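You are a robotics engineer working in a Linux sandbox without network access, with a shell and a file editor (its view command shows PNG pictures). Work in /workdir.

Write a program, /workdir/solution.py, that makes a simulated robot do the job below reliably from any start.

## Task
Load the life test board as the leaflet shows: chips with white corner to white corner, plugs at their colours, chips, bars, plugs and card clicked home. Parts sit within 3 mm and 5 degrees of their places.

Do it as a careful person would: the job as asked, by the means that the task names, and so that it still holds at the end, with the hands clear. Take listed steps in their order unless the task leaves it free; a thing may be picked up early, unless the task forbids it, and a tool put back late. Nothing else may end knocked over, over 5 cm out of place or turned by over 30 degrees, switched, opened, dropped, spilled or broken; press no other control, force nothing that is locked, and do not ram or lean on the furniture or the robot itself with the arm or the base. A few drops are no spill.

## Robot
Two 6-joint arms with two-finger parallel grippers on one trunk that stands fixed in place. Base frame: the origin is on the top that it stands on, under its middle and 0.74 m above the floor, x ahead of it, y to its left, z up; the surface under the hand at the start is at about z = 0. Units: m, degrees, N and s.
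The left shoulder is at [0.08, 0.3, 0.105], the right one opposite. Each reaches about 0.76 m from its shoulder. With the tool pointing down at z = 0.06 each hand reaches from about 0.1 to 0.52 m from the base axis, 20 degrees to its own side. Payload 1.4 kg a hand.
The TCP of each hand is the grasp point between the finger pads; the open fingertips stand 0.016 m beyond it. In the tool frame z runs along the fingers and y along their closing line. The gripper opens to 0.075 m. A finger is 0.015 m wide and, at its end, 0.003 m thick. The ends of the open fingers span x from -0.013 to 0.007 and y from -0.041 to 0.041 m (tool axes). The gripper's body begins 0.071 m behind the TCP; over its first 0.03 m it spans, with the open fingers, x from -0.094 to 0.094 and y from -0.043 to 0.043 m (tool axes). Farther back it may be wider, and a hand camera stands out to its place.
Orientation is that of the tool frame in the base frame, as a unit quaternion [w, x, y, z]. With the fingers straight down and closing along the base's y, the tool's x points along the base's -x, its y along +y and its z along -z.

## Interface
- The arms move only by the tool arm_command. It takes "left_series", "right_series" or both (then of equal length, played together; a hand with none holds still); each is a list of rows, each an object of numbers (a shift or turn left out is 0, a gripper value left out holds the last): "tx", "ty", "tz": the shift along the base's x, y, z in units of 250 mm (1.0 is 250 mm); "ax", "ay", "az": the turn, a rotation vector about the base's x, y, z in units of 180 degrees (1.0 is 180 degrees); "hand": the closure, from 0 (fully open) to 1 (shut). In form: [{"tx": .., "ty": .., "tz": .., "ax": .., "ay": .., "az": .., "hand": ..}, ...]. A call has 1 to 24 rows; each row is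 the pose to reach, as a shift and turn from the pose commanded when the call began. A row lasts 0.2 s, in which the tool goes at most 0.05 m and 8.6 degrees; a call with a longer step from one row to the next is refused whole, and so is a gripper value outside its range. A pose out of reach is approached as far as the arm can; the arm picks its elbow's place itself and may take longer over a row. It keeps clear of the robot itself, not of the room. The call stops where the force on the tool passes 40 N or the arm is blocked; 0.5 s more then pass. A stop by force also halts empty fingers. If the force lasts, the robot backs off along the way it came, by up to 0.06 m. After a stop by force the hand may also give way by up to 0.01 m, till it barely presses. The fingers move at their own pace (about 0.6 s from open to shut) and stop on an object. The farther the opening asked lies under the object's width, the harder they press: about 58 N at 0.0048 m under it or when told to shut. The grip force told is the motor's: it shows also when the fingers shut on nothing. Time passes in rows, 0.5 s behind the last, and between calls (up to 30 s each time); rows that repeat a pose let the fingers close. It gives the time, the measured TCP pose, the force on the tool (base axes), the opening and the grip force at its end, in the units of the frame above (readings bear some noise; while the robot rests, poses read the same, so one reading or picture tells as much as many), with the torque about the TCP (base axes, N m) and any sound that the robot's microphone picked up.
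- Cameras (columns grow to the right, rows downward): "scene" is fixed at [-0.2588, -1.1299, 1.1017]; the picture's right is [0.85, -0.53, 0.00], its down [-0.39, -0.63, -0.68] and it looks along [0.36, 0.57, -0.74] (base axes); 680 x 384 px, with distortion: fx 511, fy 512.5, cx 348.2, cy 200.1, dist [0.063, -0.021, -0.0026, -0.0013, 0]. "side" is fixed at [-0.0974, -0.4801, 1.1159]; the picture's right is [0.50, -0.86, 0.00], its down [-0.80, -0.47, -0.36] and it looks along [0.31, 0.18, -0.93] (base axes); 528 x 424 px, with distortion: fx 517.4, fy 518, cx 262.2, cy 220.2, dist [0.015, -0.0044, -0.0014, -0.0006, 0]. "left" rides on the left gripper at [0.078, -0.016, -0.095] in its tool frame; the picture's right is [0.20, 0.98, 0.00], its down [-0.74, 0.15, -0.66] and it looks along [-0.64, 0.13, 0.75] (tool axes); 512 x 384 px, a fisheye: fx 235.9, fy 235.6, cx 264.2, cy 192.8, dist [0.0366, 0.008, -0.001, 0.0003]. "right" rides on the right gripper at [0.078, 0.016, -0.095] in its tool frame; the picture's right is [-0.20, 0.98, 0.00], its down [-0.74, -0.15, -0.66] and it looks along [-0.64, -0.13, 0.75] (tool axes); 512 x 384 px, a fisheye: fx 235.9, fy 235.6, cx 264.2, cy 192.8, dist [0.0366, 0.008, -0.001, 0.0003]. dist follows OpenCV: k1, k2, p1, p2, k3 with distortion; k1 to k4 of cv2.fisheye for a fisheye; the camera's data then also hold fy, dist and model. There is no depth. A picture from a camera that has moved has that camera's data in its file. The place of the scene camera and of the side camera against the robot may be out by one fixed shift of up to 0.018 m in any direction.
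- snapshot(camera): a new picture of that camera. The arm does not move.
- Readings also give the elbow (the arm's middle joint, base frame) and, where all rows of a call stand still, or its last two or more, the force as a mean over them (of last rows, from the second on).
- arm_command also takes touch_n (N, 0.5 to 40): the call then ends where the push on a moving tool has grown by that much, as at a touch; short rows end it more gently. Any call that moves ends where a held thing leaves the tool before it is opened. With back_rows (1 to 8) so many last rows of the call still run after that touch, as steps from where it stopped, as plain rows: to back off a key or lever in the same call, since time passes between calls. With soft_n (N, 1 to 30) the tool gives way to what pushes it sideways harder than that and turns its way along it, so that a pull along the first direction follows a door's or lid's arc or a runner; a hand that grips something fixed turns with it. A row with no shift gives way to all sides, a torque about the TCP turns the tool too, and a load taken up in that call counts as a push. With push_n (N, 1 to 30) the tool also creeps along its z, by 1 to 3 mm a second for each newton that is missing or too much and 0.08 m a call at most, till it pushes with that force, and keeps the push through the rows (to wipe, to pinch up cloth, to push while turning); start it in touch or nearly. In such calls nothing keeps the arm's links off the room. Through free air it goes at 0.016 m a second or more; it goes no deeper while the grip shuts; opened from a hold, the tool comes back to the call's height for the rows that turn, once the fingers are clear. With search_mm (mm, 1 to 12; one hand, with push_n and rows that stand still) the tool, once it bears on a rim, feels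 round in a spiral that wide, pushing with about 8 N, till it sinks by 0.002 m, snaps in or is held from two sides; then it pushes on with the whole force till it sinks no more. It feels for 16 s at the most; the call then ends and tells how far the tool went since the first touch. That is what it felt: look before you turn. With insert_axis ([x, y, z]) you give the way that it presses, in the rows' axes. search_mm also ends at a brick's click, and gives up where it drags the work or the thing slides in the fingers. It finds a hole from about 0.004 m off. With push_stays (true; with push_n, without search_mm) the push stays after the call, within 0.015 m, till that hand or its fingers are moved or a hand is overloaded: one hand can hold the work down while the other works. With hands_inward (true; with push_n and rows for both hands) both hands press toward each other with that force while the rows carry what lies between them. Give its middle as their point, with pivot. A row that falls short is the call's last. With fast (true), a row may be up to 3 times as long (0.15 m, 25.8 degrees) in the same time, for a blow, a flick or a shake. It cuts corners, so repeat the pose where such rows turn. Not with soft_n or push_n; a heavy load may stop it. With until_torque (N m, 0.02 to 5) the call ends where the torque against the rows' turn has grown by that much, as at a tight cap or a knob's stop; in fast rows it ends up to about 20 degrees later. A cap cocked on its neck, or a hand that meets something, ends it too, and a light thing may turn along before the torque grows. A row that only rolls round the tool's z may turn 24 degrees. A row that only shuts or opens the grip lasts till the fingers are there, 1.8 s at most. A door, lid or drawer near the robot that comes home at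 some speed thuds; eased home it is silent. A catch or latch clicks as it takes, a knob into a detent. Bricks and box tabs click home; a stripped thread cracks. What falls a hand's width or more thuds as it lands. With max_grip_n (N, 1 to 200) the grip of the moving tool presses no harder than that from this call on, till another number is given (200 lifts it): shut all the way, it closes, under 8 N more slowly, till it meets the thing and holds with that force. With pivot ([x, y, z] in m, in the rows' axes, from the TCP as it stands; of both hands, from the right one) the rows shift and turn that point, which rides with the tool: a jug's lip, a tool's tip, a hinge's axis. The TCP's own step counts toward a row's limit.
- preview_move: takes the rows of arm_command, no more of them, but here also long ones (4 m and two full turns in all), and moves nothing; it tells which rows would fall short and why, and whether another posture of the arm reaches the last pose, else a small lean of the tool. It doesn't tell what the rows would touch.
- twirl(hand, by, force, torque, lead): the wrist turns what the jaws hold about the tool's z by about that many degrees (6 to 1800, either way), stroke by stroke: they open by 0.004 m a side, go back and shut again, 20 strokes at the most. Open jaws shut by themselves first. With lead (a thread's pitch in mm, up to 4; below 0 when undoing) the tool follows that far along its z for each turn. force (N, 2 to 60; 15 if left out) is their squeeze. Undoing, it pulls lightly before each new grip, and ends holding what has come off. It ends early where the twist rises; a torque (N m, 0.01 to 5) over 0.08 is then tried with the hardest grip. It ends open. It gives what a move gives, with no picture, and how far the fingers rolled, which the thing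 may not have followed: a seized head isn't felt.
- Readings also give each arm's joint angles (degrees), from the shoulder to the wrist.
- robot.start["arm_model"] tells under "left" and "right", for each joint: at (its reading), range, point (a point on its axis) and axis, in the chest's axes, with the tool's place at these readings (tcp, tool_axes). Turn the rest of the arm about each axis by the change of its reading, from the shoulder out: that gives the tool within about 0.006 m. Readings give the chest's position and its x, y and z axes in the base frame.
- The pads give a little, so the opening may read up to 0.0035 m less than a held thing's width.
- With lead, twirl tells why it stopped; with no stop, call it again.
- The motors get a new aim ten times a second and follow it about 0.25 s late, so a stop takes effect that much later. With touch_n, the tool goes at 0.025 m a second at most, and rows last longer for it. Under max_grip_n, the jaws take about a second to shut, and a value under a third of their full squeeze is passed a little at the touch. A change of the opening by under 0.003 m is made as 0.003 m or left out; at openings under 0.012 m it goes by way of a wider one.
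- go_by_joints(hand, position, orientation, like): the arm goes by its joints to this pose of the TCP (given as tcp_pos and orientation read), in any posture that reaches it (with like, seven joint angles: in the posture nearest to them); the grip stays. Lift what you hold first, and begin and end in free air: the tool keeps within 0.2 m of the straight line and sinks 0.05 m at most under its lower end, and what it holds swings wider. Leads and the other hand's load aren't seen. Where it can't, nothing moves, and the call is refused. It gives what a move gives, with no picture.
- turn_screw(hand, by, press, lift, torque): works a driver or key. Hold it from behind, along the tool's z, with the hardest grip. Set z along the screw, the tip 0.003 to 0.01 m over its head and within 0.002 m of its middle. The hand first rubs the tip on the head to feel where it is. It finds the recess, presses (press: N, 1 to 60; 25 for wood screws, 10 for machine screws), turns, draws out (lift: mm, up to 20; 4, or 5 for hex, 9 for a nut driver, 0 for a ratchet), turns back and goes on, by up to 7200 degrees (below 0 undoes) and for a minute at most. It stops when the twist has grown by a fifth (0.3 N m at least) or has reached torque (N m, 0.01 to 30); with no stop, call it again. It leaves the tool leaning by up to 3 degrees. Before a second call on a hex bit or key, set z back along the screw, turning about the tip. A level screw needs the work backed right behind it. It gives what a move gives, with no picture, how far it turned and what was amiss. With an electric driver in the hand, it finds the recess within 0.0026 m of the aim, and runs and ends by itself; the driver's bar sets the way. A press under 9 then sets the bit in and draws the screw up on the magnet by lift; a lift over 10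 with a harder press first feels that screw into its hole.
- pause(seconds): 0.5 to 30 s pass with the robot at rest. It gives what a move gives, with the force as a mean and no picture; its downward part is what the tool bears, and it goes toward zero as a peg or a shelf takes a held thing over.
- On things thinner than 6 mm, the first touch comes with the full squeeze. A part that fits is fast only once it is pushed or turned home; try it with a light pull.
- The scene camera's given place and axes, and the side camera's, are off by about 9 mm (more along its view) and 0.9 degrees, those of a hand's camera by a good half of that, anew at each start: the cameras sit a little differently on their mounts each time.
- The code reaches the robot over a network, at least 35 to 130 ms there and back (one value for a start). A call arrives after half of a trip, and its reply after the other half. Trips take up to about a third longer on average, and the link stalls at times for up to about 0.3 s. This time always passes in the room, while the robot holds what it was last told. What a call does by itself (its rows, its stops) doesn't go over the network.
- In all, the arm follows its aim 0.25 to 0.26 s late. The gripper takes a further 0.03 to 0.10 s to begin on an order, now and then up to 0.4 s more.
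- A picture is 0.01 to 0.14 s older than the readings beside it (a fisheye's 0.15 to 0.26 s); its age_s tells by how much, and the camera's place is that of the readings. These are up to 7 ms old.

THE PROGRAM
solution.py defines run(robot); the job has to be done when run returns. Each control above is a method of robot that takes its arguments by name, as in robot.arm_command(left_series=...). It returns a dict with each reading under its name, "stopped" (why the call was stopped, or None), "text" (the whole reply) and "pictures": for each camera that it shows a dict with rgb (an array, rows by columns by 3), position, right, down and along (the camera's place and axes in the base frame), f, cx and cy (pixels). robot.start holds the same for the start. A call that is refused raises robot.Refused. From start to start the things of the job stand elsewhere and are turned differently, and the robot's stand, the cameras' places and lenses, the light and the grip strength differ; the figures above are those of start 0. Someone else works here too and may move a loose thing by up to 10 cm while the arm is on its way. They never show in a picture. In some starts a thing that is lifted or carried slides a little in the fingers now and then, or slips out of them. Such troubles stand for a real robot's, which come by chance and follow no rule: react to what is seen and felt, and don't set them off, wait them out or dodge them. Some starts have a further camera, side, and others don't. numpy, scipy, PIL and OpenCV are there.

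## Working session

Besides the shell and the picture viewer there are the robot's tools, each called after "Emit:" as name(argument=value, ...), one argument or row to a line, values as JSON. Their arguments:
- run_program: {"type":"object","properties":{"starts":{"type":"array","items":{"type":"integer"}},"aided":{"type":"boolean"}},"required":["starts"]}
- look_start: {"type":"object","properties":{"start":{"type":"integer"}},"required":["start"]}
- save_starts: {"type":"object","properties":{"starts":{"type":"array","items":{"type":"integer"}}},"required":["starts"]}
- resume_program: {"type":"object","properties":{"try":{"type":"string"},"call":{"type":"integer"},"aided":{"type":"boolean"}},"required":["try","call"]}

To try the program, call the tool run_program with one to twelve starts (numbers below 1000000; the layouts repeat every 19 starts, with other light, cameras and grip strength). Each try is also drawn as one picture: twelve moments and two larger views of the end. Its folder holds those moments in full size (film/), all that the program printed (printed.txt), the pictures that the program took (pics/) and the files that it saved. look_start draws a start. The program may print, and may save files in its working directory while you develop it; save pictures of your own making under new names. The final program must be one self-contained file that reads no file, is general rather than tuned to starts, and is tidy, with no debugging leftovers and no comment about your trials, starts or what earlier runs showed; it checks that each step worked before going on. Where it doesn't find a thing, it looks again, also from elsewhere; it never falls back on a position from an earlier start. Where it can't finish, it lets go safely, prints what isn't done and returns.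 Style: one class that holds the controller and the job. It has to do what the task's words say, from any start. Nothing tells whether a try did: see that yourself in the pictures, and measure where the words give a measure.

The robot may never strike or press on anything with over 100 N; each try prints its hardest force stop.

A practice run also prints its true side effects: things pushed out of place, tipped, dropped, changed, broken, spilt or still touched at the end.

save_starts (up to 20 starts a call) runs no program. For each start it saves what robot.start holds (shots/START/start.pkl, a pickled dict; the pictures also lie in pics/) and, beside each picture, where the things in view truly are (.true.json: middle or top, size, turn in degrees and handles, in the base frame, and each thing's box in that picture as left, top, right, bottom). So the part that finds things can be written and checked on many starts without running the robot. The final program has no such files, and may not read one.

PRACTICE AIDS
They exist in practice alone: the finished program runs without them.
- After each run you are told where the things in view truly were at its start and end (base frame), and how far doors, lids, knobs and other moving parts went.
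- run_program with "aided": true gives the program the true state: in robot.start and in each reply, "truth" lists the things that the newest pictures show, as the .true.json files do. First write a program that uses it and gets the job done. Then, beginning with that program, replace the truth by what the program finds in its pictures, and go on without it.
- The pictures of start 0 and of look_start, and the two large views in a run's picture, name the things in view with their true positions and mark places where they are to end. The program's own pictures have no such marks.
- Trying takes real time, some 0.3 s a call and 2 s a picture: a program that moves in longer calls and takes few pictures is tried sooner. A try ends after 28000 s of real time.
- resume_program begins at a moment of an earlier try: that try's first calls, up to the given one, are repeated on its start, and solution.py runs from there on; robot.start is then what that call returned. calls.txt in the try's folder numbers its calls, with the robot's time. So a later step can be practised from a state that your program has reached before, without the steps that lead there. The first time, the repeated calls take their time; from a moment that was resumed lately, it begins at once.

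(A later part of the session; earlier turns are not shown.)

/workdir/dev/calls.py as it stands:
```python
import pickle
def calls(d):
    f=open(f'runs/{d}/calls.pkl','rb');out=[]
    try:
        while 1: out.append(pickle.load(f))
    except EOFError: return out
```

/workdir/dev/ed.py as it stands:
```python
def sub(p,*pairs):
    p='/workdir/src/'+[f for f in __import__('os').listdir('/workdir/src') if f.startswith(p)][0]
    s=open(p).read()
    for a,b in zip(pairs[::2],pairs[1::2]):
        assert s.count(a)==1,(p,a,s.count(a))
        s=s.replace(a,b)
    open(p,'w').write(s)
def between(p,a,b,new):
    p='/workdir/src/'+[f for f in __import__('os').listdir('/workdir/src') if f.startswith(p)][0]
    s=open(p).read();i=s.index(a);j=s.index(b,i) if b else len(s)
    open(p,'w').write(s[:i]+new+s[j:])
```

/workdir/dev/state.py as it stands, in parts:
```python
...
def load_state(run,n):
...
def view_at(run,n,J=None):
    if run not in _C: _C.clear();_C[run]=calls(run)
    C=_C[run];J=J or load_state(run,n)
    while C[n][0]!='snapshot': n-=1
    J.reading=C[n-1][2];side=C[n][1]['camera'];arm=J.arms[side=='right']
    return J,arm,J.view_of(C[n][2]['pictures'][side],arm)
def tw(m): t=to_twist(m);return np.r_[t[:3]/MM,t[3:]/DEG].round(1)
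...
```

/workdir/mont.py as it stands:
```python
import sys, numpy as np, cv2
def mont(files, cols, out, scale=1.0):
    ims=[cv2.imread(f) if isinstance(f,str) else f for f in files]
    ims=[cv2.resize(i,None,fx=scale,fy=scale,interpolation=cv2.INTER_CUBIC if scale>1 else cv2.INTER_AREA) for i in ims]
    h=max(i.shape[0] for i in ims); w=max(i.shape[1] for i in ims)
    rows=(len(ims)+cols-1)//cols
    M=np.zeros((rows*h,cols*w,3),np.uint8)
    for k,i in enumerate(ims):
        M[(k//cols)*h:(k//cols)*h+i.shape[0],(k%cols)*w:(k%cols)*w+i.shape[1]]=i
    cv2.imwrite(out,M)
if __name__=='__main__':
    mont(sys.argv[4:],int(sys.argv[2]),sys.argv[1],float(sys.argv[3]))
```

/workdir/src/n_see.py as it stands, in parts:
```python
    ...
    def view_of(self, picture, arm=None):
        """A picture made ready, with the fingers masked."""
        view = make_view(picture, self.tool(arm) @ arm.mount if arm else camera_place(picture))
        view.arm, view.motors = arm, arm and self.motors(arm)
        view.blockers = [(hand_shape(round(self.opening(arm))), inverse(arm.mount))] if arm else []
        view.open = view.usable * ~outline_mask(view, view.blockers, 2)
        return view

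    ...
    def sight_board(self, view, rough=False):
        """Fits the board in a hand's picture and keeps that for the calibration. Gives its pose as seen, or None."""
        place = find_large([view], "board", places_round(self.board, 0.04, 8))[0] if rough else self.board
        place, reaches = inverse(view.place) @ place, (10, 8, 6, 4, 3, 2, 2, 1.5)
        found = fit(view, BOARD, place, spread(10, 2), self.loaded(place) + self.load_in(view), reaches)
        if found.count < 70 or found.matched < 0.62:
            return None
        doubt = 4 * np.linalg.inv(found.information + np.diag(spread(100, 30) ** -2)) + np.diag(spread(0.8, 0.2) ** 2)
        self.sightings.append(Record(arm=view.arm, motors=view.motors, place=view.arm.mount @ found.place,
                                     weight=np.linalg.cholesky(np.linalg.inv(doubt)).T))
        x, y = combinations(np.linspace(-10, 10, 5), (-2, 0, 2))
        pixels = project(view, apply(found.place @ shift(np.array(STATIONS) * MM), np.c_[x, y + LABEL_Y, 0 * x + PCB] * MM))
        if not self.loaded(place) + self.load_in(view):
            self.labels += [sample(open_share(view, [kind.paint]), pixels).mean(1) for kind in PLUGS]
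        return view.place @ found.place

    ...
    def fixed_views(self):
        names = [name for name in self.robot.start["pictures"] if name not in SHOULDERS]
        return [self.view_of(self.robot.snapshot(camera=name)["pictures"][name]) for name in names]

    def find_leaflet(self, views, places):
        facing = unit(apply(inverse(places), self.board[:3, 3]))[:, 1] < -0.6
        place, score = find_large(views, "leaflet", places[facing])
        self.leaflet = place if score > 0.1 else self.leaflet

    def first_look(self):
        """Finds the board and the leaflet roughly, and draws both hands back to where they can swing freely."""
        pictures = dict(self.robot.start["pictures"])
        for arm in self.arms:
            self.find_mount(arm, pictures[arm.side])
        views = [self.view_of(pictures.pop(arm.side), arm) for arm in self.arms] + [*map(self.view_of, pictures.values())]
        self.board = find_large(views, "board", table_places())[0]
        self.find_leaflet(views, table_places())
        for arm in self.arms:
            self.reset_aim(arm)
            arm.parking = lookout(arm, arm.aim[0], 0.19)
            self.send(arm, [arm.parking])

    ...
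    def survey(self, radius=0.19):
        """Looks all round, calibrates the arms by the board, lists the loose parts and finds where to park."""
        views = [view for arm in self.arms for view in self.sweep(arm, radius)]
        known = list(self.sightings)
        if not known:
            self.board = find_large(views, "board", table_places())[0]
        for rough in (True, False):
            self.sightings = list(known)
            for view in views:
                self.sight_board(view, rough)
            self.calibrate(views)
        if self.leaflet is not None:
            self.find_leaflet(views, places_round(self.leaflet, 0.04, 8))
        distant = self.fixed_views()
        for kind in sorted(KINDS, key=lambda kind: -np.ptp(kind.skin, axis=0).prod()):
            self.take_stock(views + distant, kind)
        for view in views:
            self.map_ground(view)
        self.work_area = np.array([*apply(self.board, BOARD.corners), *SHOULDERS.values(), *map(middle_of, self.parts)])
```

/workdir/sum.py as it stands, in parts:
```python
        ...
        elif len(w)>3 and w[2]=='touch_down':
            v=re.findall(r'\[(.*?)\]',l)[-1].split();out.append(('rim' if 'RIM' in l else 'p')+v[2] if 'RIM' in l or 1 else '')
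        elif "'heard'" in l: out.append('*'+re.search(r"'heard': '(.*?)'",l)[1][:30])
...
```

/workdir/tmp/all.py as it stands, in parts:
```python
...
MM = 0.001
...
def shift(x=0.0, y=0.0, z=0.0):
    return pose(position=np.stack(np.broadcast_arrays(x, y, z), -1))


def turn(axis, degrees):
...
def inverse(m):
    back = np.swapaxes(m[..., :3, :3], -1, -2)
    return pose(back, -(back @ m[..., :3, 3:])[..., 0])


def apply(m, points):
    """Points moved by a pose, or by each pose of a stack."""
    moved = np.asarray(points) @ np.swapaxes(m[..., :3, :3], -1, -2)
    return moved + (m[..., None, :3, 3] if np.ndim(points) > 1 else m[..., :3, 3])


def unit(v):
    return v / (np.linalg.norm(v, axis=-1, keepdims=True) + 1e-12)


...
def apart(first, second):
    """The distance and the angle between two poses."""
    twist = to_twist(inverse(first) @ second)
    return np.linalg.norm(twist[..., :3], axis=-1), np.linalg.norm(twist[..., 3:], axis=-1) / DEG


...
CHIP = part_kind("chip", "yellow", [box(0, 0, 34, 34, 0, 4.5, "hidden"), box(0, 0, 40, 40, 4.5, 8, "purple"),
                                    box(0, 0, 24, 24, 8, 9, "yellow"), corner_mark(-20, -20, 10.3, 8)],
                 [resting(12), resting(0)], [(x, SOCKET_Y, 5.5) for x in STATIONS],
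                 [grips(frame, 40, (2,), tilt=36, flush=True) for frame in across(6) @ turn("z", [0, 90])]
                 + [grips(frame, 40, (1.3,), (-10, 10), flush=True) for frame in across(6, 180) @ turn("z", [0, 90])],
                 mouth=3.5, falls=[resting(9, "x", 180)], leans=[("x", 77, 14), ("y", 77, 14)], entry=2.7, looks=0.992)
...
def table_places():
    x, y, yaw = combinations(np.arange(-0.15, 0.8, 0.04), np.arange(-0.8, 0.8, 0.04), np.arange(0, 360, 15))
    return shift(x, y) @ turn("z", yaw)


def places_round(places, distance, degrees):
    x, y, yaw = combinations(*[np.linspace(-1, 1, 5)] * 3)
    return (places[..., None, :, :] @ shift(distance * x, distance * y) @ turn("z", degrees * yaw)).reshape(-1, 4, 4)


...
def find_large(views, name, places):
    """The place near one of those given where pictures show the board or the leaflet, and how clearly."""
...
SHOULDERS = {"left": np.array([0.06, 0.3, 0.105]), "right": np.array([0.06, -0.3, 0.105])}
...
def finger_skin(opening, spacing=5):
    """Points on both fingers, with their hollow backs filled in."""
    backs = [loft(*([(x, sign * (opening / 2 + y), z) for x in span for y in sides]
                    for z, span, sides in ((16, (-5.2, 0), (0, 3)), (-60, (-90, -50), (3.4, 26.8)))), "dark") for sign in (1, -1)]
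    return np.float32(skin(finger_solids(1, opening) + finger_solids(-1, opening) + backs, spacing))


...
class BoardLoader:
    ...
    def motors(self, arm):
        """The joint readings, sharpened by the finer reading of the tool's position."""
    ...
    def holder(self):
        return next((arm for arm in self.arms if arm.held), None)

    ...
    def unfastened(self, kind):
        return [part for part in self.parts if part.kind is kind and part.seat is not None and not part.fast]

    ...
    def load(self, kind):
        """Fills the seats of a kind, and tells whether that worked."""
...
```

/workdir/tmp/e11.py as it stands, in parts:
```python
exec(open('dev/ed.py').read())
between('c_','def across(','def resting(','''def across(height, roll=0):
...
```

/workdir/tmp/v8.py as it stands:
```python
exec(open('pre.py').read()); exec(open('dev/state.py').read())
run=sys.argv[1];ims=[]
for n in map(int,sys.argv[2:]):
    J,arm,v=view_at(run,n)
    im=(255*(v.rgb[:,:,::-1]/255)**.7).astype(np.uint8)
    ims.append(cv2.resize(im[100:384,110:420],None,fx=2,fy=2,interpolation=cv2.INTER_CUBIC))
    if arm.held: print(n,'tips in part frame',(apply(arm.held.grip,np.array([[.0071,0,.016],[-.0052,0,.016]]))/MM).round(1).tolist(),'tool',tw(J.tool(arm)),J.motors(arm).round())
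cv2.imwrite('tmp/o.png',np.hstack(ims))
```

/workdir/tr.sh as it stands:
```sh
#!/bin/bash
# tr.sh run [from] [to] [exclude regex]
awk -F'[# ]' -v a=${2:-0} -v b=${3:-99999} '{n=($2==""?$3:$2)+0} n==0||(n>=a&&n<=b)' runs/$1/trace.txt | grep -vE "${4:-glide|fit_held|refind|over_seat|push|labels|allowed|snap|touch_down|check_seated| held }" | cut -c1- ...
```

Emit:
save_starts(
  starts=[5000,5001,5002,5003,5004,5005,5006,5007,5008,5009,5010,5011,5012,5013,5014,5015,5016,5017,5018,5019],
)

```text
shots/5000: start.pkl, pics/000_scene.true.json, pics/000_right.true.json, pics/000_left.true.json, pics/000_side.true.json
shots/5001: start.pkl, pics/000_scene.true.json, pics/000_right.true.json, pics/000_left.true.json, pics/000_side.true.json
shots/5002: start.pkl, pics/000_scene.true.json, pics/000_right.true.json, pics/000_left.true.json, pics/000_side.true.json
shots/5003: start.pkl, pics/000_scene.true.json, pics/000_right.true.json, pics/000_left.true.json, pics/000_side.true.json
shots/5004: start.pkl, pics/000_scene.true.json, pics/000_right.true.json, pics/000_left.true.json, pics/000_side.true.json
shots/5005: start.pkl, pics/000_scene.true.json, pics/000_right.true.json, pics/000_left.true.json, pics/000_side.true.json
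shots/5006: start.pkl, pics/000_scene.true.json, pics/000_right.true.json, pics/000_left.true.json, pics/000_side.true.json
shots/5007: start.pkl, pics/000_scene.true.json, pics/000_right.true.json, pics/000_left.true.json, pics/000_side.true.json
shots/5008: start.pkl, pics/000_scene.true.json, pics/000_right.true.json, pics/000_left.true.json, pics/000_side.true.json
shots/5009: start.pkl, pics/000_scene.true.json, pics/000_right.true.json, pics/000_left.true.json, pics/000_side.true.json
shots/5010: start.pkl, pics/000_scene.true.json, pics/000_right.true.json, pics/000_left.true.json, pics/000_side.true.json
shots/5011: start.pkl, pics/000_scene.true.json, pics/000_right.true.json, pics/000_left.true.json, pics/000_side.true.json
shots/5012: start.pkl, pics/000_scene.true.json, pics/000_right.true.json, pics/000_left.true.json, pics/000_side.true.json
shots/5013: start.pkl, pics/000_scene.true.json, pics/000_right.true.json, pics/000_left.true.json, pics/000_side.true.json
shots/5014: start.pkl, pics/000_scene.true.json, pics/000_right.true.json, pics/000_left.true.json, pics/000_side.true.json
shots/5015: start.pkl, pics/000_scene.true.json, pics/000_right.true.json, pics/000_left.true.json, pics/000_side.true.json
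shots/5016: start.pkl, pics/000_scene.true.json, pics/000_right.true.json, pics/000_left.true.json, pics/000_side.true.json
shots/5017: start.pkl, pics/000_scene.true.json, pics/000_right.true.json, pics/000_left.true.json, pics/000_side.true.json
shots/5018: start.pkl, pics/000_scene.true.json, pics/000_right.true.json, pics/000_left.true.json, pics/000_side.true.json
shots/5019: start.pkl, pics/000_scene.true.json, pics/000_right.true.json, pics/000_left.true.json, pics/000_side.true.json
```

Emit:
save_starts(
  starts=[5020,5021,5022,5023,5024,5025,5026,5027,5028,5029,5030,5031,5032,5033,5034,5035,5036,5037,5038,5039],
)

```text
shots/5020: start.pkl, pics/000_scene.true.json, pics/000_right.true.json, pics/000_left.true.json, pics/000_side.true.json
shots/5021: start.pkl, pics/000_scene.true.json, pics/000_right.true.json, pics/000_left.true.json, pics/000_side.true.json
shots/5022: start.pkl, pics/000_scene.true.json, pics/000_right.true.json, pics/000_left.true.json, pics/000_side.true.json
shots/5023: start.pkl, pics/000_scene.true.json, pics/000_right.true.json, pics/000_left.true.json, pics/000_side.true.json
shots/5024: start.pkl, pics/000_scene.true.json, pics/000_right.true.json, pics/000_left.true.json, pics/000_side.true.json
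shots/5025: start.pkl, pics/000_scene.true.json, pics/000_right.true.json, pics/000_left.true.json, pics/000_side.true.json
shots/5026: start.pkl, pics/000_scene.true.json, pics/000_right.true.json, pics/000_left.true.json, pics/000_side.true.json
shots/5027: start.pkl, pics/000_scene.true.json, pics/000_right.true.json, pics/000_left.true.json, pics/000_side.true.json
shots/5028: start.pkl, pics/000_scene.true.json, pics/000_right.true.json, pics/000_left.true.json, pics/000_side.true.json
shots/5029: start.pkl, pics/000_scene.true.json, pics/000_right.true.json, pics/000_left.true.json, pics/000_side.true.json
shots/5030: start.pkl, pics/000_scene.true.json, pics/000_right.true.json, pics/000_left.true.json, pics/000_side.true.json
shots/5031: start.pkl, pics/000_scene.true.json, pics/000_right.true.json, pics/000_left.true.json, pics/000_side.true.json
shots/5032: start.pkl, pics/000_scene.true.json, pics/000_right.true.json, pics/000_left.true.json, pics/000_side.true.json
shots/5033: start.pkl, pics/000_scene.true.json, pics/000_right.true.json, pics/000_left.true.json, pics/000_side.true.json
shots/5034: start.pkl, pics/000_scene.true.json, pics/000_right.true.json, pics/000_left.true.json, pics/000_side.true.json
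shots/5035: start.pkl, pics/000_scene.true.json, pics/000_right.true.json, pics/000_left.true.json, pics/000_side.true.json
shots/5036: start.pkl, pics/000_scene.true.json, pics/000_right.true.json, pics/000_left.true.json, pics/000_side.true.json
shots/5037: start.pkl, pics/000_scene.true.json, pics/000_right.true.json, pics/000_left.true.json, pics/000_side.true.json
shots/5038: start.pkl, pics/000_scene.true.json, pics/000_right.true.json, pics/000_left.true.json, pics/000_side.true.json
shots/5039: start.pkl, pics/000_scene.true.json, pics/000_right.true.json, pics/000_left.true.json, pics/000_side.true.json
```

```bash
cd /workdir; sed -i 's/found.count < 70 or found.matched < 0.62/found.count < 60 or found.matched < 0.55/' src/n_see.py; cat > tmp/y7.py <<'E'
exec(open('pre.py').read()); exec(open('dev/state.py').read())
BP={**{k:(.24,-.35,-90) for k in range(19)},6:(.24,-.05,-90),12:(.24,-.05,-90),10:(.24,-.2,-90),13:(.24,-.2,-90),11:(.19,.2,-90),14:(.19,.2,-90),15:(.19,.2,-90),5:(.36,.276,45)}
class R: Refused=KeyError
BoardLoader.reset_aim=lambda s,a:setattr(a,'aim',s.motors(a));BoardLoader.send=lambda *a:0
for s in eval(sys.argv[1]):
    r=R();r.start=pickle.load(open(f'shots/{s}/start.pkl','rb'))
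    if len(sys.argv)>2: r.start['pictures'].pop('side',0)
    J=BoardLoader(r);J.first_look()
    T=[t for f in glob.glob(f'shots/{s}/pics/*true.json') for t in (lambda d:d if isinstance(d,list) else d.get('things',d))(json.load(open(f))) if 'leaflet' in str(t)]
    e=tw(inverse(shift(*BP[s%19][:2])@turn('z',BP[s%19][2]))@J.board)[[0,1,5]]
    t=T[0];yaw=[v for k,v in t.items() if 'turn' in k][0]
    l=tw(inverse(shift(*t['middle'][:2])@turn('z',yaw))@J.leaflet)[[0,1,5]] if J.leaflet is not None else None
    bad=np.abs(e[:2]).max()>35 or abs(e[2])>12 or l is None or np.abs(l[:2]).max()>45 or abs(l[2])>12
    if bad: print(s,s%19,e,l,flush=True)
E
(python tmp/y7.py "range(5000,5040)" > tmp/a.txt 2>&1 &  python tmp/y7.py "range(5000,5040)" noside > tmp/b.txt 2>&1; wait); cat tmp/a.txt; echo; cat tmp/b.txt
```

```text
Traceback (most recent call last):
  File "/workdir/tmp/y7.py", line 11, in <module>
    t=T[0];yaw=[v for k,v in t.items() if 'turn' in k][0]
               ~~~~~~~~~~~~~~~~~~~~~~~~~~~~~~~~~~~~~~~^^^
IndexError: list index out of range

Traceback (most recent call last):
  File "/workdir/tmp/y7.py", line 11, in <module>
    t=T[0];yaw=[v for k,v in t.items() if 'turn' in k][0]
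               ~~~~~~~~~~~~~~~~~~~~~~~~~~~~~~~~~~~~~~~^^^
IndexError: list index out of range
```

```bash
cd /workdir; python - <<'E'
import json
d=json.load(open('shots/5000/pics/000_scene.true.json'));print([t for t in (d if isinstance(d,list) else d['things']) if 'leaflet' in str(t)])
E
```

```text
[{'name': 'board leaflet', 'centre': [0.566, -0.328, 0.133], 'size': [0.42, 0.193, 0.265], 'yaw': -78.0, 'tilt': 0, 'foot_top_z': [0.0, 0.265], 'box': [281, 264, 478, 401]}]
```

```bash
cd /workdir; sed -i "s/if 'turn' in k/if 'yaw' in k/; s/t\['middle'\]/t['centre']/" tmp/y7.py; (python tmp/y7.py "range(5000,5040)" > tmp/a.txt 2>&1 &  python tmp/y7.py "range(5000,5040)" noside > tmp/b.txt 2>&1; wait); cat tmp/a.txt; echo; cat tmp/b.txt
```

```text
5001 4 [  1.   -6.5 178.4] [4.3 1.  0.2]
Traceback (most recent call last):
  File "/workdir/tmp/y7.py", line 11, in <module>
    t=T[0];yaw=[v for k,v in t.items() if 'yaw' in k][0]
      ~^^^
IndexError: list index out of range

Traceback (most recent call last):
  File "/workdir/tmp/y7.py", line 11, in <module>
    t=T[0];yaw=[v for k,v in t.items() if 'yaw' in k][0]
      ~^^^
IndexError: list index out of range
```

```bash
cd /workdir; sed -i "s|glob.glob(f'shots/{s}/pics/\*true.json')|[g for g in glob.glob('shots/*/pics/*true.json') if int(g.split('/')[1])%19==s%19]|" tmp/y7.py; (python tmp/y7.py "range(5000,5040)" > tmp/a.txt 2>&1 &  python tmp/y7.py "range(5000,5040)" noside > tmp/b.txt 2>&1; wait); cat tmp/a.txt; echo; cat tmp/b.txt
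```

```text
5001 4 [  1.   -6.5 178.4] [4.3 1.  0.2]
Traceback (most recent call last):
  File "/workdir/tmp/y7.py", line 11, in <module>
    t=T[0];yaw=[v for k,v in t.items() if 'yaw' in k][0]
      ~^^^
IndexError: list index out of range

Traceback (most recent call last):
  File "/workdir/tmp/y7.py", line 11, in <module>
    t=T[0];yaw=[v for k,v in t.items() if 'yaw' in k][0]
      ~^^^
IndexError: list index out of range
```

```bash
cd /workdir; python - <<'E'
import json,glob,collections
L=collections.defaultdict(set)
for g in glob.glob('shots/*/pics/*true.json'):
    d=json.load(open(g));L[int(g.split('/')[1])%19]|={(*t['centre'][:2],t['yaw']) for t in (d if isinstance(d,list) else d['things']) if 'leaflet' in str(t)}
for k in sorted(L): print(k,L[k])
E
sed -i "s|t=T\[0\];|t=T[0] if T else dict(centre=[0,0],yaw=0);|" tmp/y7.py; (python tmp/y7.py "range(5000,5040)" > tmp/a.txt 2>&1 &  python tmp/y7.py "range(5000,5040)" noside > tmp/b.txt 2>&1; wait); cat tmp/a.txt; echo; cat tmp/b.txt
```

```text
0 {(0.56, -0.46, -82.0)}
1 {(0.571, -0.291, -95.0)}
2 {(0.554, -0.431, -84.0)}
3 {(0.566, -0.328, -78.0)}
4 {(0.539, -0.235, -111.0)}
5 set()
6 {(0.559, 0.037, -89.0)}
7 {(0.562, -0.448, -83.0)}
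8 {(0.575, -0.273, -77.0)}
9 {(0.575, -0.408, -93.0)}
10 {(0.563, -0.221, -93.0)}
11 {(0.525, 0.198, -80.0)}
12 set()
13 set()
14 {(0.508, 0.107, -83.0)}
15 {(0.509, 0.078, -77.0)}
16 {(0.524, -0.461, -96.0)}
17 {(0.564, -0.472, -103.0)}
18 {(0.559, -0.383, -93.0)}
5001 4 [  1.   -6.5 178.4] [4.3 1.  0.2]
5002 5 [-2.6 -4.2 -2.4] [229.5 570.   28.4]
5009 12 [-5. 10. -0.] [518.8  48.8 -91.2]
5010 13 [-4.   1.   1.6] [541.3 -72.5 -92.4]
5021 5 [-2.6 -4.2 -2.4] [235.1 587.2  24.2]
5028 12 [ 2.5 10.   1.6] [534.8  55.7 -87.2]
5029 13 [ 8.7  6.3 -0. ] [548.8 -98.7 -90. ]

5002 5 [-6.4 -9.2  2.4] [239.8 558.4  28.8]
5003 6 [-27.5  -6.2 180. ] [-15.7 -13.7   4.2]
5009 12 [33.7  9.7 -1.6] [508.3 106.  -15. ]
5010 13 [ 8.7 10.  -1.2] [570.3 -88.8 -92.8]
5011 14 [ 5.   0.  -1.2] [16.7 47.8 -8.2]
5014 17 [  5.    9.5 177.2] [ 1.  -4.1  2. ]
5021 5 [16.9 -7.5  0. ] [252.5 590.8  24.8]
5028 12 [ -6.3  -2.5 178.8] [521.8  45.3 -87.2]
5029 13 [-18.8  10.    1.2] [552.5 -61.2 -91.2]
5031 15 [11.2 16.3 -0. ] [11.4 54.2 -3.6]
5039 4 [-37.5 -37.5  -1.2] [ 37.7 -72.6  79.4]
```

```bash
cd /workdir; cat > tmp/y6.py <<'E'
exec(open('pre.py').read()); exec(open('dev/state.py').read())
for run in sys.argv[1:]:
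    C=calls(run);n0=int([l for l in open(f'runs/{run}/trace.txt') if ' survey ' in l][0].split()[0][1:])
    J=load_state(run,n0);views=[view_at(run,n,J)[2] for n in range(1,n0) if C[n][0]=='snapshot' and C[n][1]['camera'] in SHOULDERS]
    far=[J.view_of(C[n][2]['pictures']['scene']) for n in range(1,n0+1) if C[n][0]=='snapshot' and C[n][1]['camera']=='scene']
    o=[tw(J.leaflet)[[0,1,5]]]
    for vs in (views,views+far):
        places=table_places();facing = unit(apply(inverse(places), J.board[:3, 3]))[:, 1] < -0.6
        p,s=find_large(vs,'leaflet',places[facing]);o+=[tw(p)[[0,1,5]],round(s,2)]
        q=places[facing];q=q[(apart(q,p)[1]>35)|(apart(q,p)[0]>.15)];o+=[round(find_large(vs,'leaflet',q)[1],2)]
    print(run,int(run[9:])%19,*o,flush=True)
E
ls -d runs/0{27,28,29,30,31}* | head -40 | tr '\n' ' '; (python tmp/y6.py $(cd runs; ls -d 031*) > tmp/a.txt & python tmp/y6.py $(cd runs; ls -d 030*) > tmp/b.txt; wait); cat tmp/a.txt tmp/b.txt
```

```text
runs/027_start87 runs/028_start87 runs/029_start88 runs/030_start100 runs/030_start105 runs/030_start106 runs/030_start107 runs/030_start109 runs/030_start110 runs/031_start114 runs/031_start116 runs/031_start117 runs/031_start125 runs/031_start128 runs/031_start129 031_start114 0 [ 541.4 -439.5  -85.4] [ 553.3 -461.8  -81.8] 1.17 0.57 [ 558.  -450.7  -83. ] 1.46 0.78
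031_start116 2 [ 543.7 -428.2  -83.2] [ 538.5 -421.4  -84.4] 0.71 0.2 [ 538.5 -421.4  -84.4] 1.06 0.37
031_start117 3 [ 545.5 -325.1  -80.2] [ 554.4 -329.4  -77.4] 1.07 0.45 [ 564.1 -330.9  -76.6] 1.55 0.6
031_start125 11 [513.3 199.7 -81.4] [520.2 195.4 -79.6] 1.4 0.48 [515.  188.2 -76.2] 1.49 0.59
031_start128 14 [500.7 106.4 -81.6] [503.5 104.6 -81.8] 1.58 0.42 [502.2 105.6 -81.8] 1.65 0.64
031_start129 15 [502.6  75.5 -77.4] [505.9  73.5 -76.6] 1.56 0.49 [509.5  68.2 -76.2] 1.84 0.4
030_start100 5 [223.8 575.   27.8] [225.6 586.   25.4] 1.17 0.74 [228.3 587.5  26. ] 1.39 0.64
030_start105 10 [ 544.1 -214.4  -96.4] [ 557.5 -216.7  -94.6] 1.29 0.45 [ 559.3 -214.   -94.6] 1.68 0.57
030_start106 11 [519.1 195.5 -79.6] [518.4 185.5 -80.6] 1.37 0.5 [518.  196.3 -79.6] 1.95 0.72
030_start107 12 [523.7  53.1 -82.4] [525.4  52.3 -83.2] 1.12 0.65 [525.   55.5 -88.4] 1.48 0.72
030_start109 14 [500.  104.5 -82.4] [502.5 105.  -82. ] 1.6 0.52 [497.9 104.8 -83.2] 1.63 0.62
030_start110 15 [504.2  74.5 -76.6] [505.1  77.2 -76.6] 1.69 0.52 [510.4  70.9 -77.4] 1.56 0.5
```

```bash
cd /workdir; python - <<'E'
exec(open('dev/ed.py').read())
sub('n_','''    def find_leaflet(self, views, places):
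''','''    def find_leaflet(self, views):
        places = table_places()
''','self.find_leaflet(views, table_places())','self.find_leaflet(views)',
'''        if self.leaflet is not None:
            self.find_leaflet(views, places_round(self.leaflet, 0.04, 8))
        distant = self.fixed_views()
''','''        distant = self.fixed_views()
        self.find_leaflet(views + distant)
''')
E
cat tmp/t34.py; grep -l -E "thud|left the tool|leaves" runs/*/trace.txt | tr '\n' ' '; grep -h -E "thud|left the tool|leaves" runs/0{2,3}*/trace.txt | cut -c1-250
```

```text
import sys;__name__='x';exec(open('tmp/t15.py').read().replace("first>(20 if 'plug' in k.name else 12)","True"))
for s in map(int,sys.argv[1:]):
    J=world(s);t0=time.time()
    for i,p in enumerate(J.parts):
        p.place=shift(*middle_of(p)[:2]+(.0,.0))@turn('z',np.arctan2(p.place[1,0],p.place[0,0])/DEG)@p.kind.falls[i%len(p.kind.falls)]
    J.ground[:]=FREE
    print(s,simulate(J),round(time.time()-t0),flush=True)
runs/016_start19/trace.txt runs/017_start20/trace.txt runs/019_start45/trace.txt runs/019_start48/trace.txt runs/025_start91/trace.txt runs/026_start88/trace.txt runs/026_start91/trace.txt runs/031_start117/trace.txt  #293 arm_command {'stopped': 'stopped in row 7 (left hand): the held thing left the tool; the commanded pose is now the measured one', 'stopped in row 7 (left hand)': 'the held thing left the tool; the commanded pose is now the measured one'}
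 #470 arm_command {'stopped': 'stopped in row 5 (left hand): the held thing left the tool; the commanded pose is now the measured one', 'stopped in row 5 (left hand)': 'the held thing left the tool; the commanded pose is now the measured one'}
 #997 arm_command {'stopped': 'stopped in row 15 (right hand): the held thing left the tool; the commanded pose is now the measured one', 'stopped in row 15 (right hand)': 'the held thing left the tool; the commanded pose is now the measured one'}
 #295 arm_command {'stopped': 'stopped in row 5 (left hand): the held thing left the tool; the commanded pose is now the measured one', 'stopped in row 5 (left hand)': 'the held thing left the tool; the commanded pose is now the measured one'}
 #857 arm_command {'stopped': 'stopped in row 1 (right hand): the held thing left the tool; the commanded pose is now the measured one', 'stopped in row 1 (right hand)': 'the held thing left the tool; the commanded pose is now the measured one'}
 #536 arm_command {'stopped': 'stopped in row 5 (right hand): the held thing left the tool; the commanded pose is now the measured one', 'stopped in row 5 (right hand)': 'the held thing left the tool; the commanded pose is now the measured one'}
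```

```bash
cd /workdir; python sum.py 031_start114 031_start116 031_start117 031_start128:0:563 031_start129:0:613 | cut -c1-220; cat tmp/t15.py
```

```text
== 031_start114
#74 survey 
#74 chip(217,-40,12,y-92) 1.2R >SR0 rim0.8 p-2.9 *snap 
#124 chip(221,36,12,y-92) 1.3R >SR1 rim0.6 p-2.7 *snap 
#173 chip(213,-111,12,y-93) 1.2R >SR0 rim0.6 p-2.8 *snap 
#221 heat(440,-174,0,y173) 2.5R >SR0 p-5.7 
#255 heat(102,71,0,y66) 1.7R >SR0 p-5.1 
#289 heat(346,91,0,y-12) 1.9R >SR14 p-7.2 
#323 clamp(247,-776,0,y68) 3.1R >SR14 p-6.1 *snap 
#358 clamp(289,-647,0,y90) 1.3R >SR7 p-4.5 *snap 
#393 clamp(276,-683,0,y90) 1.4R >SR7 p-6. *snap 
#428 white(81,-574,7,y52) 20.2R >TR2 
#454 white(370,-188,7,y-158) 16.4R >TR56 
#477 white(295,-105,0,y90) 1.6R >SR1 rim-0.6 p-0.5 p-0.4 p-0.5 p-2.7 *snap 
#544 yellow(130,-507,7,y-147) 21.6R >TR2 
#569 yellow(274,-629,7,y-88) 18.9R >TR41 
#593 yellow(295,0,0,y-150) 3.1R >SR1 rim0.2 p0.1 p-0.6 p-2.8 *snap 
#653 red(160,-765,7,y131) 18.5R >TR41 
#679 red(365,-175,0,y30) 3.0R >SR2 rim0.2 p-2.8 *snap 
#723 pattern(319,-572,4,y95) 1.8R >SR1 rim0.1 p-3.7 *snap 
END cpu 117 MB 350 missing [0, 0, 0, 0, 0, 0, 0]
== 031_start116
#74 survey 
#74 chip(179,-3,12,y-65) 1.1R >SR0 rim0.2 p0. p-2.8 *snap 
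#132 chip(209,-67,0,y-65) 5.8R >TR1 
#157 chip(260,-140,0,y-90) 1.3R >SR1 rim0.1 p-2.3 *snap 
#205 chip(144,71,12,y-65) 1.8R >SR7 rim0.3 p-0.1 p-0.1 p-0.1 p-0.1 p-0.1 p-0.2 p-0.2 p-0.1 p-0.1 p-0.1 p-0. p-0.2 p-0.1 p-0.1 p-0.1 [#353 the part doesn't enter its seat <enter] >TR7 
#364 chip(190,-140,0,y-30) 2.2R >SR7 rim-0.3 p-1.5 *snap 
#412 heat(358,-49,0,y113) 1.1R >SR0 p-4.7 
#446 heat(421,-137,0,y62) 3.2R >SR7 p-4.3 
#480 heat(393,103,0,y5) 2.7R >SR21 p-6.9 
#514 clamp(260,-691,0,y84) 1.2R >SR7 p-4.7 *snap 
#549 clamp(383,-717,0,y108) infL 
#549 clamp(377,-692,0,y108) infL 
#620 survey 
#620 clamp(359,-641,0,y82) 2.1R [#625 the part isn't where it was <refind] 
#626 clamp(307,-629,0,y82) 1.7R >SR7 p-4.4 *snap 
#660 clamp(383,-717,0,y107) 4.9R >SR14 p-4.7 *snap 
#696 white(93,-681,7,y101) 16.9R >TR41 
#721 white(120,-560,0,y90) 1.5R >TR1 
#745 white(50,-490,0,y30) 2.2R >SR16 rim-1.1 p-2.6 *snap 
#788 yellow(139,-492,0,y-9) 2.7R [#791 the part needs another grip <pick] 
#792 yellow(142,-477,7,y-9) 23.0R >TR15 
#818 yellow(48,-609,7,y171) 19.3R >TR42 
#842 yellow(85,-490,0,y90) 3.1R >SR6 rim-0.8 p-0.9 p-2.9 *snap 
#894 red(-19,-732,7,y135) 17.5R >TR41 
#919 red(85,-525,0,y90) 3.4R >SR1 rim-0. p-0.8 p-3.2 *snap 
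#972 pattern(325,-582,4,y84) 1.3R >SR1 rim0.1 p-3.4 *snap 
END cpu 145 MB 516 missing [0, 0, 0, 0, 0, 0, 0]
== 031_start117
#74 survey 
#74 chip(237,-86,12,y-90) 1.2R >SR1 rim0.3 p-0.1 p-0.2 p-2.5 *snap 
#140 chip(236,-6,12,y-89) 1.3R >SR1 rim0.8 p-0.1 p-1.9 *snap 
#197 chip(234,69,12,y-89) 1.5R >SR0 rim0. p-2.7 *snap 
#246 heat(331,48,0,y11) 1.5R >SR7 p-5.4 
#280 heat(336,-99,0,y70) 1.4R >SR7 p-5.8 
#314 heat(124,62,0,y100) 2.2R >SR0 p-5.3 
#348 clamp(381,-689,0,y123) 8.0R >SR6 p-5.5 *snap 
#383 clamp(272,-632,0,y77) 1.3R >SR0 p-5. *snap 
#418 clamp(242,-772,0,y103) 7.7R >SR6 p-4.8 *snap 
#455 white(180,-611,0,y95) 2.2R >SR10 rim-2.1 p0.2 p0.2 p0.2 p-2.6 *snap 
#523 yellow(102,-486,7,y-3) 21.8R {#536 a'stopped in row 5 (right hand): the held thin} [#537 the move was stopped <send] 
#609 survey 
#609 yellow(102,-486,7,y-3) 25.3R >TR8 
#636 yellow(154,-154,7,y177) 20.9L >TL42 
#664 yellow(120,105,0,y-60) 4.5R >SR6 rim-1.1 p-0.1 p-2.9 *snap 
#719 red(296,-685,7,y57) 23.0R >TR15 
#746 red(154,-154,7,y177) 18.7L >TL41 
#774 red(120,105,0,y-60) 3.9R >SR15 rim-0.5 p-0.2 p-0.8 p-0.4 p-0.2 p-0.8 p-0.8 p-2.9 *snap 
#869 pattern(258,-567,4,y98) 1.5R >SR1 rim-0.1 p-3.9 *snap 
END cpu 111 MB 380 missing [0, 0, 0, 0, 0, 0, 0]
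== 031_start128
#74 survey 
#74 chip(175,455,12,y-95) 1.2L >SL0 rim-0.9 p-2.8 *snap 
#124 chip(184,531,12,y-96) 1.3L >SL0 rim-0.9 p-2.3 *snap 
#173 chip(189,606,12,y-95) 3.3L >SL14 rim-0.2 p-2. *snap 
#222 heat(-30,501,0,y80) 1.3L >SL0 p-5.7 
#256 heat(313,400,0,y141) 1.2L >SL0 p-5.8 
#290 heat(443,554,0,y85) 6.6L >SL7 p-5.1 
#324 clamp(191,-261,0,y95) 3.4R >SR14 p-3.3 *snap 
#363 clamp(224,-160,0,y99) 1.8L >SL1 p-4.8 *snap 
#402 clamp(317,-93,0,y72) 5.0L >SL7 p-5.1 *snap 
#437 white(32,-85,7,y-30) 16.8R >TR41 
#464 white(190,-70,0,y-120) 1.5L >SL1 rim0.1 p-2.5 *snap 
#511 yellow(48,146,7,y70) 20.8L >TL5 
#536 yellow(188,14,7,y10) 17.4R >TR41 
#563 yellow(190,-70,0,y-120) 2.0L 
END cpu 175 MB 376 missing [0, 0, 0, 0, 1, 1, 1]
== 031_start129
#74 survey 
#74 chip(152,472,12,y-90) 1.3L >SL0 rim-0.4 p-0.5 p-2.6 *snap 
#132 chip(153,550,12,y-90) 1.3L >SL0 rim-0.1 p-2.9 *snap 
#181 chip(151,625,12,y-90) 2.8L >SL8 rim-0.5 p-2.8 *snap 
#230 heat(8,544,0,y79) 1.4L >SL0 p-4.7 
#264 heat(323,466,0,y86) 1.3L >SL0 p-5.7 
#298 heat(380,647,0,y24) 2.8L >SL0 p-5.1 
#332 clamp(266,-76,0,y85) 1.5L >SL7 p-5.9 *snap 
#367 clamp(278,-236,0,y165) 2.8R >SR7 p-9.5 *snap, pop *snap 
#407 clamp(261,-142,0,y118) 5.4L >SL7 p-5.2 *snap 
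#445 white(164,23,7,y95) 19.9L >TL3 
#470 white(182,-24,7,y35) 16.9R >TR56 
#499 white(190,-35,0,y-150) 2.3L >SL0 rim-2.3 p-0. p-0.1 p-2.7 *snap 
#561 yellow(122,3,7,y-91) 21.9R >TR6 
#589 yellow(239,-105,7,y-91) 18.2R >TR41 
#613 yellow(190,-70,0,y-150) 3.3L 
END cpu 170 MB 378 missing [0, 0, 0, 0, 0, 1, 1]
exec(open("dev/off.py").read())
K={k.name:k for k in KINDS}
BO={5:(.36,.276,45),6:(.24,-.05,-90),12:(.24,-.05,-90),10:(.24,-.2,-90),13:(.24,-.2,-90),11:(.2,.2,-90),14:(.2,.2,-90),15:(.2,.2,-90)}
LF={5:(.218,.593,24),12:(.523,.053,-89),13:(.538,-.077,-92)}
def world(s,dx=0,dy=0):
    S=pickle.load(open(f'shots/{s}/start.pkl','rb'));J=BoardLoader(Fake(S));D=shift(dx,dy)
    x,y,a=BO.get(s,(.24,-.35,-90));J.board=D@shift(x,y)@turn('z',a)
    J.ground[:]=FREE;J.labels=np.eye(3)[::-1];pts=[]
    if s in LF: J.leaflet=D@shift(*LF[s][:2])@turn('z',LF[s][2])
    for t in truth(s):
        P=D@shift(*t['centre'][:2])@turn('z',t['yaw'])
        if 'leaf' in t['name']: J.leaflet=P;continue
        pts.append(t['centre'])
        if t['name'] in NAME:
            k=K[NAME[t['name']]];rest=k.rests[0] if 'plug' not in k.name else k.rests[0] if t['tilt'] else k.rests[2]
            J.parts.append(Record(kind=k,place=P@rest,seat=None))
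        else:
            g=paint_cells(np.zeros(MAP_SIZE,np.uint8),apply(P,box(0,0,*np.array(t['size'][:2])*1000,0,1,'dark').corners),1);J.ground[g>0]=HOLDER
    J.work_area=np.r_[pts,apply(J.board,BOARD.corners),list(SHOULDERS.values())]
    for a in J.arms:
        a.parking=lookout(a,(124 if a.side=="left" else -124) if not(s==5 and a.side=='left') else 28,.35 if not(s==5 and a.side=='left') else .19)
    return J
def tilt(T): return round(np.arccos(np.clip(-T[2,2],-1,1))/DEG)
def simulate(J):
    out=[]
    for k in KINDS:
        for p in [p for p in J.parts if p.kind is k]:
            txt=k.name[:2]+':'
            for step in range(5):
                m=J.plan(p)
                if not m: txt+='FAIL(%.0f,%.0f)'%tuple(p.place[:2,3]/MM);break
                txt+=f"{m.arm.side[0].upper()}{tilt(p.place@m.grip)}{'s' if apart(m.start,m.grip)[1]>5 else ''}>{tilt(m.place@m.grip)}"+(f"({m.price:.0f})" if step==0 else '')
                if step==0: first=m.price
                p.place=m.place if m.seat is not None else m.rest
                if m.seat is not None: p.seat=m.seat;break
            if 'FAIL' in txt or first>(20 if 'plug' in k.name else 12): out.append(txt)
    return ' '.join(out)
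if __name__=='__main__':
  for s in map(int,sys.argv[1:]):
    J=world(s);t0=time.time()
    print(s,len(J.parts),simulate(J),flush=True)
```

```bash
cd /workdir; W=130 ./tr.sh 031_start116 132 412 "glide|labels|over_seat|push" | awk '!/fit_held/ || (++k%4==0)' | head -70; python tmp/v8.py 031_start116 240 398
```

```text
#132 t165 plan chip (209,-67,0,y-65) price 5.8 right skew0 open58 w40 tilt 0>0 to (260,-140,0,y-90) spot
#136 t174 refind moved 12.1 (209,-67,11,y-65) dz11.5 0.78
#140 t177 refind moved 0.5 (209,-67,12,y-65) dz11.8 0.80
#147 t184 plan chip (209,-67,0,y-65) price 5.5 right held w40 tilt 1>1 to (260,-140,0,y-90) spot
#157 t196 plan chip (260,-140,0,y-90) price 1.3 right skew0 open58 w40 tilt 0>0 to (254,-427,23,y-90) seat
#160 t200 refind moved 1.1 (259,-139,0,y-90) dz0.3 0.90
#164 t204 refind moved 1.6 (259,-138,1,y-90) dz0.5 0.89
#171 t210 plan chip (259,-138,0,y-90) price 1.0 right held w40 tilt 1>1 to (254,-427,23,y-90) seat
#174 t215 fit_held [-0. 0.7 -0.5 0.5 0.5 -0.] w38.9 m0.84
#183 t224 touch_down chip RIM [4.3 4. 0.1 0.2 -0.3 -0.2]
#191 t230 fit_held [-0. 0.8 -0.5 0.7 0.8 -0.1] w38.9 m0.70
#191 t230 touch_down chip [0. 0. 0.] [-0.2 0.1 -2.3 -0. 0.5 -0.1]
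#197 t237 check_seated chip [-0.3 0.3 0.8 0. 1.3 0.1] m0.89
 #203 arm_command {'heard': 'snap'}
#205 t251 plan chip (144,71,12,y-65) price 1.8 right skew0 open58 w40 tilt 7>7 to (255,-267,23,y-90) seat
#209 t259 refind moved 3.5 (143,68,12,y-65) dz0.1 0.81
#213 t262 refind moved 1.7 (144,69,12,y-65) dz0.2 0.79
#220 t270 plan chip (144,68,12,y-65) price 1.0 right held w40 tilt 7>7 to (255,-267,23,y-90) seat
#232 t284 fit_held [-0. -0.4 2.6 0.5 0.1 -0.2] w39.2 m0.75
#232 t284 touch_down chip RIM [3.3 2.5 0.3 -0.4 0. -0.2]
#240 t291 touch_down chip [0. 0. 0.] [0.9 0.1 -0.1 -0.1 -0. -0.2]
#248 t298 fit_held [-0. -0.4 2.6 0.5 0.1 -0.2] w39.2 m0.74
#248 t298 touch_down chip [-0.7 -0.1 0.] [-0.7 -0.5 -0.1 -0.3 0. -0.]
#256 t305 touch_down chip [-0.4 0.7 0.] [-0.5 0.1 -0.1 -0.5 0.1 -0.1]
#264 t311 fit_held [-0. -0.4 2.6 0.5 0.1 -0.2] w39.2 m0.69
#264 t311 touch_down chip [0.2 -0.4 0.] [-0.4 -1.1 -0.1 -0.3 0.1 -0.1]
#272 t318 touch_down chip [0.2 1.3 0.] [0.4 1. -0.1 -0.2 0. -0.1]
#280 t325 fit_held [-0. -0.4 2.6 0.5 0.1 -0.2] w39.2 m0.72
#280 t325 touch_down chip [0.6 -0.3 0.] [0.1 -0.3 -0.2 0. 0.1 0.1]
#288 t332 touch_down chip [-0.5 1.2 0.] [-0.2 1.8 -0.2 0. 0.1 0.]
#296 t339 fit_held [-0. -0.4 2.6 0.5 0.1 -0.2] w38.9 m0.63
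#296 t339 touch_down chip [0.7 -1.1 0.] [0.4 -3.1 -0.1 -0.5 0. 0.1]
#304 t346 touch_down chip [0.9 -0.1 0.] [1. -0.8 -0.1 -0.3 0. -0.1]
#312 t352 fit_held [-0. -0.4 2.6 0.5 0.1 -0.2] w38.9 m0.70
#312 t352 touch_down chip [-0.9 1.5 0.] [0.1 2.1 -0.1 -0. 0. -0.2]
#320 t359 touch_down chip [-1.5 0.9 0.] [-1.6 0.9 -0. -0.1 -0. -0.1]
#328 t366 fit_held [-0. -0.4 2.6 0.5 0.1 -0.2] w38.9 m0.75
#328 t366 touch_down chip [-0.7 0.8 0.] [-1.4 1.3 -0.2 -0.1 0. 0.1]
#336 t373 touch_down chip [-0.3 0.5 0.] [-1.2 0. -0.1 -0.3 -0. 0.2]
#344 t380 fit_held [-0. -0.4 2.6 0.5 0.1 -0.2] w38.9 m0.76
#344 t380 touch_down chip [1.8 0.8 0.] [1. 1.1 -0.1 -0.2 0.1 0.2]
#352 t387 touch_down chip [0.5 0.6 0.] [0.9 -0.4 -0.1 -0.3 0. -0.1]
#353 TROUBLE Trouble("the part doesn't enter its seat") < load step insert enter
#354 t389 plan chip (144,68,12,y-65) price 6.8 right held w40 tilt 7>7 to (190,-140,0,y-30) spot
#364 t402 plan chip (190,-140,0,y-30) price 2.2 right skew0 open58 w40 tilt 7>7 to (255,-267,23,y-90) seat
#367 t404 refind moved 0.5 (190,-140,0,y-30) dz0.2 0.93
#371 t408 refind moved 0.8 (190,-140,-0,y-30) dz-0.5 0.92
#378 t415 fit_held [0.1 -0.1 0.8 0.3 -0.3 -0.3] w38.9 m0.84
#378 t415 plan chip (190,-140,0,y-30) price 1.4 right held w40 tilt 7>7 to (255,-267,23,y-90) seat
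#390 t428 touch_down chip RIM [2.3 4.5 -0.3 0.8 0.5 -0.2]
#393 t430 fit_held [-0. 0.4 0. 1.1 0.1 -0.2] w38.9 m0.77
#398 t434 touch_down chip [0. 0. 0.] [0.2 0.1 -1.5 -0. 0.1 -0.3]
#404 t443 check_seated chip [-0.9 0.9 -0.9 -0.1 -0. -0.4] m1.00
 #410 arm_command {'heard': 'snap'}
#412 t455 plan heat sink (358,-49,0,y113) price 1.1 right skew0 open62 w44 tilt 0>0 to (254,-347,32,y90) seat
END cpu 145 MB 516 missing [0, 0, 0, 0, 0, 0, 0]
240 tips in part frame [[-0.1, -6.5, 3.1], [-0.1, 5.7, 1.5]] tool [ 257.3 -266.4   44.1    0.  -172.7   -0. ] [  5.   1. 124.  59.  87.  10.]
398 tips in part frame [[0.0, -6.5, 4.0], [-0.1, 5.7, 2.4]] tool [ 257.  -266.6   44.1   -0.2 -171.7   -0.2] [  5.   2. 123.  60.  87.  10.]
```

View /workdir/tmp/o.png

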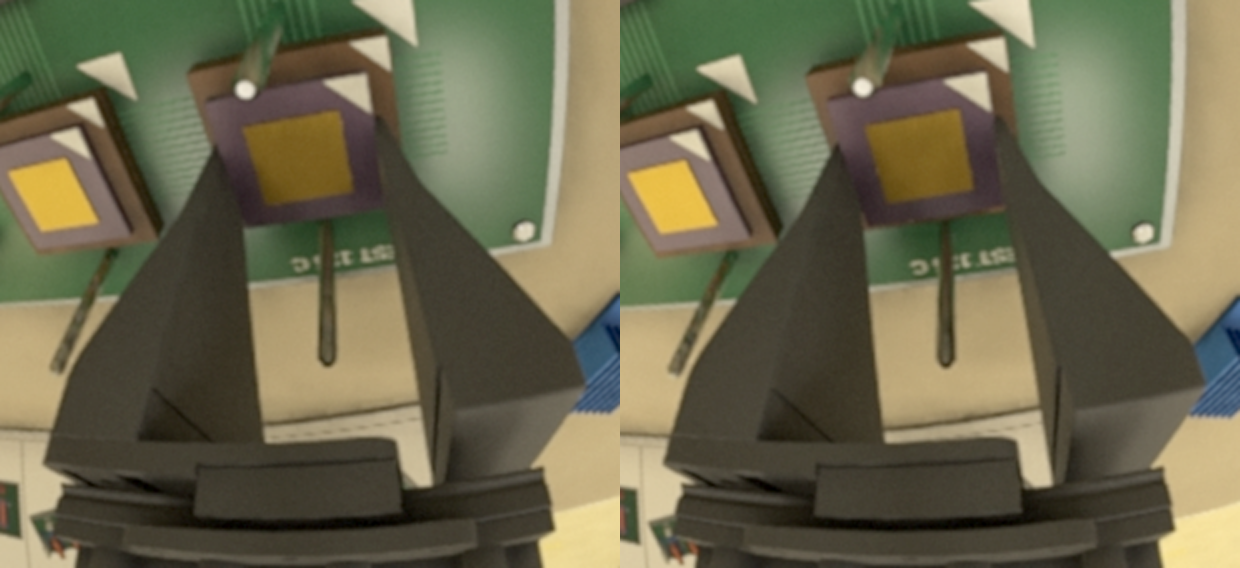

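```bash
cd /workdir; cat > tmp/y8.py <<'E'
exec(open('pre.py').read()); exec(open('dev/state.py').read())
R=[]
for d in sorted(glob.glob('runs/0[23]*')):
    run=d[5:];o=[]
    if int(run[:3])<24: continue
    last=None
    try:
      for l in open(d+'/trace.txt'):
        if ' touch_down chip [' in l: last=(int(l.split()[0][1:]),float(re.findall(r'\[(.*?)\]',l)[-1].split()[2]))
        if last and (' check_seated chip' in l or "doesn't enter" in l):
            J=load_state(run,last[0]+3);p=J.holder().held if J.holder() else J.unfastened(CHIP)[0]
            o.append((round(apply(p.grip,finger_skin(40))[:,2].min()/MM,1),-last[1]));last=None
    except Exception as e: print(run,repr(e))
    print(run,o);R+=o
R=np.array(R);print(R.mean(0),R.std(0))
E
python tmp/y8.py
```

```text
024_start49 FileNotFoundError(2, 'No such file or directory')
024_start49 []
025_start101 FileNotFoundError(2, 'No such file or directory')
025_start101 []
025_start76 FileNotFoundError(2, 'No such file or directory')
025_start76 []
025_start77 [(3.1, 2.2), (1.5, 0.2), (1.4, 0.1), (3.7, 2.7), (3.3, 2.3)]
025_start78 [(3.5, 2.7), (4.1, 2.2), (4.9, 2.8)]
025_start79 FileNotFoundError(2, 'No such file or directory')
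025_start79 []
025_start81 FileNotFoundError(2, 'No such file or directory')
025_start81 []
025_start86 FileNotFoundError(2, 'No such file or directory')
025_start86 []
025_start87 FileNotFoundError(2, 'No such file or directory')
025_start87 []
025_start88 []
025_start89 FileNotFoundError(2, 'No such file or directory')
025_start89 []
025_start90 [(2.7, 1.9), (2.1, 1.4), (5.0, 2.9)]
025_start91 [(3.2, 1.9), (3.8, 2.7), (4.0, 2.8)]
026_start81 [(2.2, 1.7), (4.2, 2.5), (2.7, 2.3)]
026_start86 [(3.4, 2.6), (2.3, 1.6), (3.0, 2.2)]
026_start87 [(1.5, 0.9), (3.8, 2.9), (4.7, 2.9), (3.5, 2.2)]
026_start88 [(3.6, 1.7), (0.9, -0.2), (3.0, 2.4), (3.5, 2.7)]
026_start90 [(2.8, 2.0), (3.0, 2.2), (3.7, 2.7)]
026_start91 [(3.3, 2.5), (1.1, 0.4), (2.9, 1.9), (4.4, 2.9)]
027_start87 FileNotFoundError(2, 'No such file or directory')
027_start87 []
028_start87 FileNotFoundError(2, 'No such file or directory')
028_start87 []
029_start88 FileNotFoundError(2, 'No such file or directory')
029_start88 []
030_start100 [(4.3, 3.0), (5.3, 2.8), (4.6, 2.8)]
030_start105 [(3.6, 2.3), (3.3, 2.4), (2.9, 1.9)]
030_start106 [(3.2, 2.5), (3.6, 2.7), (2.8, 1.9)]
030_start107 [(3.8, 2.7), (3.1, 2.1), (2.7, 2.0)]
030_start109 [(2.8, 2.1), (2.2, 1.4), (3.4, 2.3)]
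030_start110 [(2.2, 1.6), (2.8, 2.1), (2.1, 1.0), (4.3, 2.9)]
031_start114 [(4.8, 2.9), (3.8, 2.7), (4.4, 2.8)]
031_start116 [(4.1, 2.8), (4.2, 2.3), (1.3, 0.1), (2.7, 1.5)]
031_start117 [(3.2, 2.5), (2.5, 1.9), (5.4, 2.7)]
031_start125 []
031_start128 [(3.6, 2.8), (3.1, 2.3), (3.3, 2.0)]
031_start129 [(3.1, 2.6), (3.7, 2.9), (4.0, 2.8)]
[3.286 2.17 ] [0.972 0.742]
```

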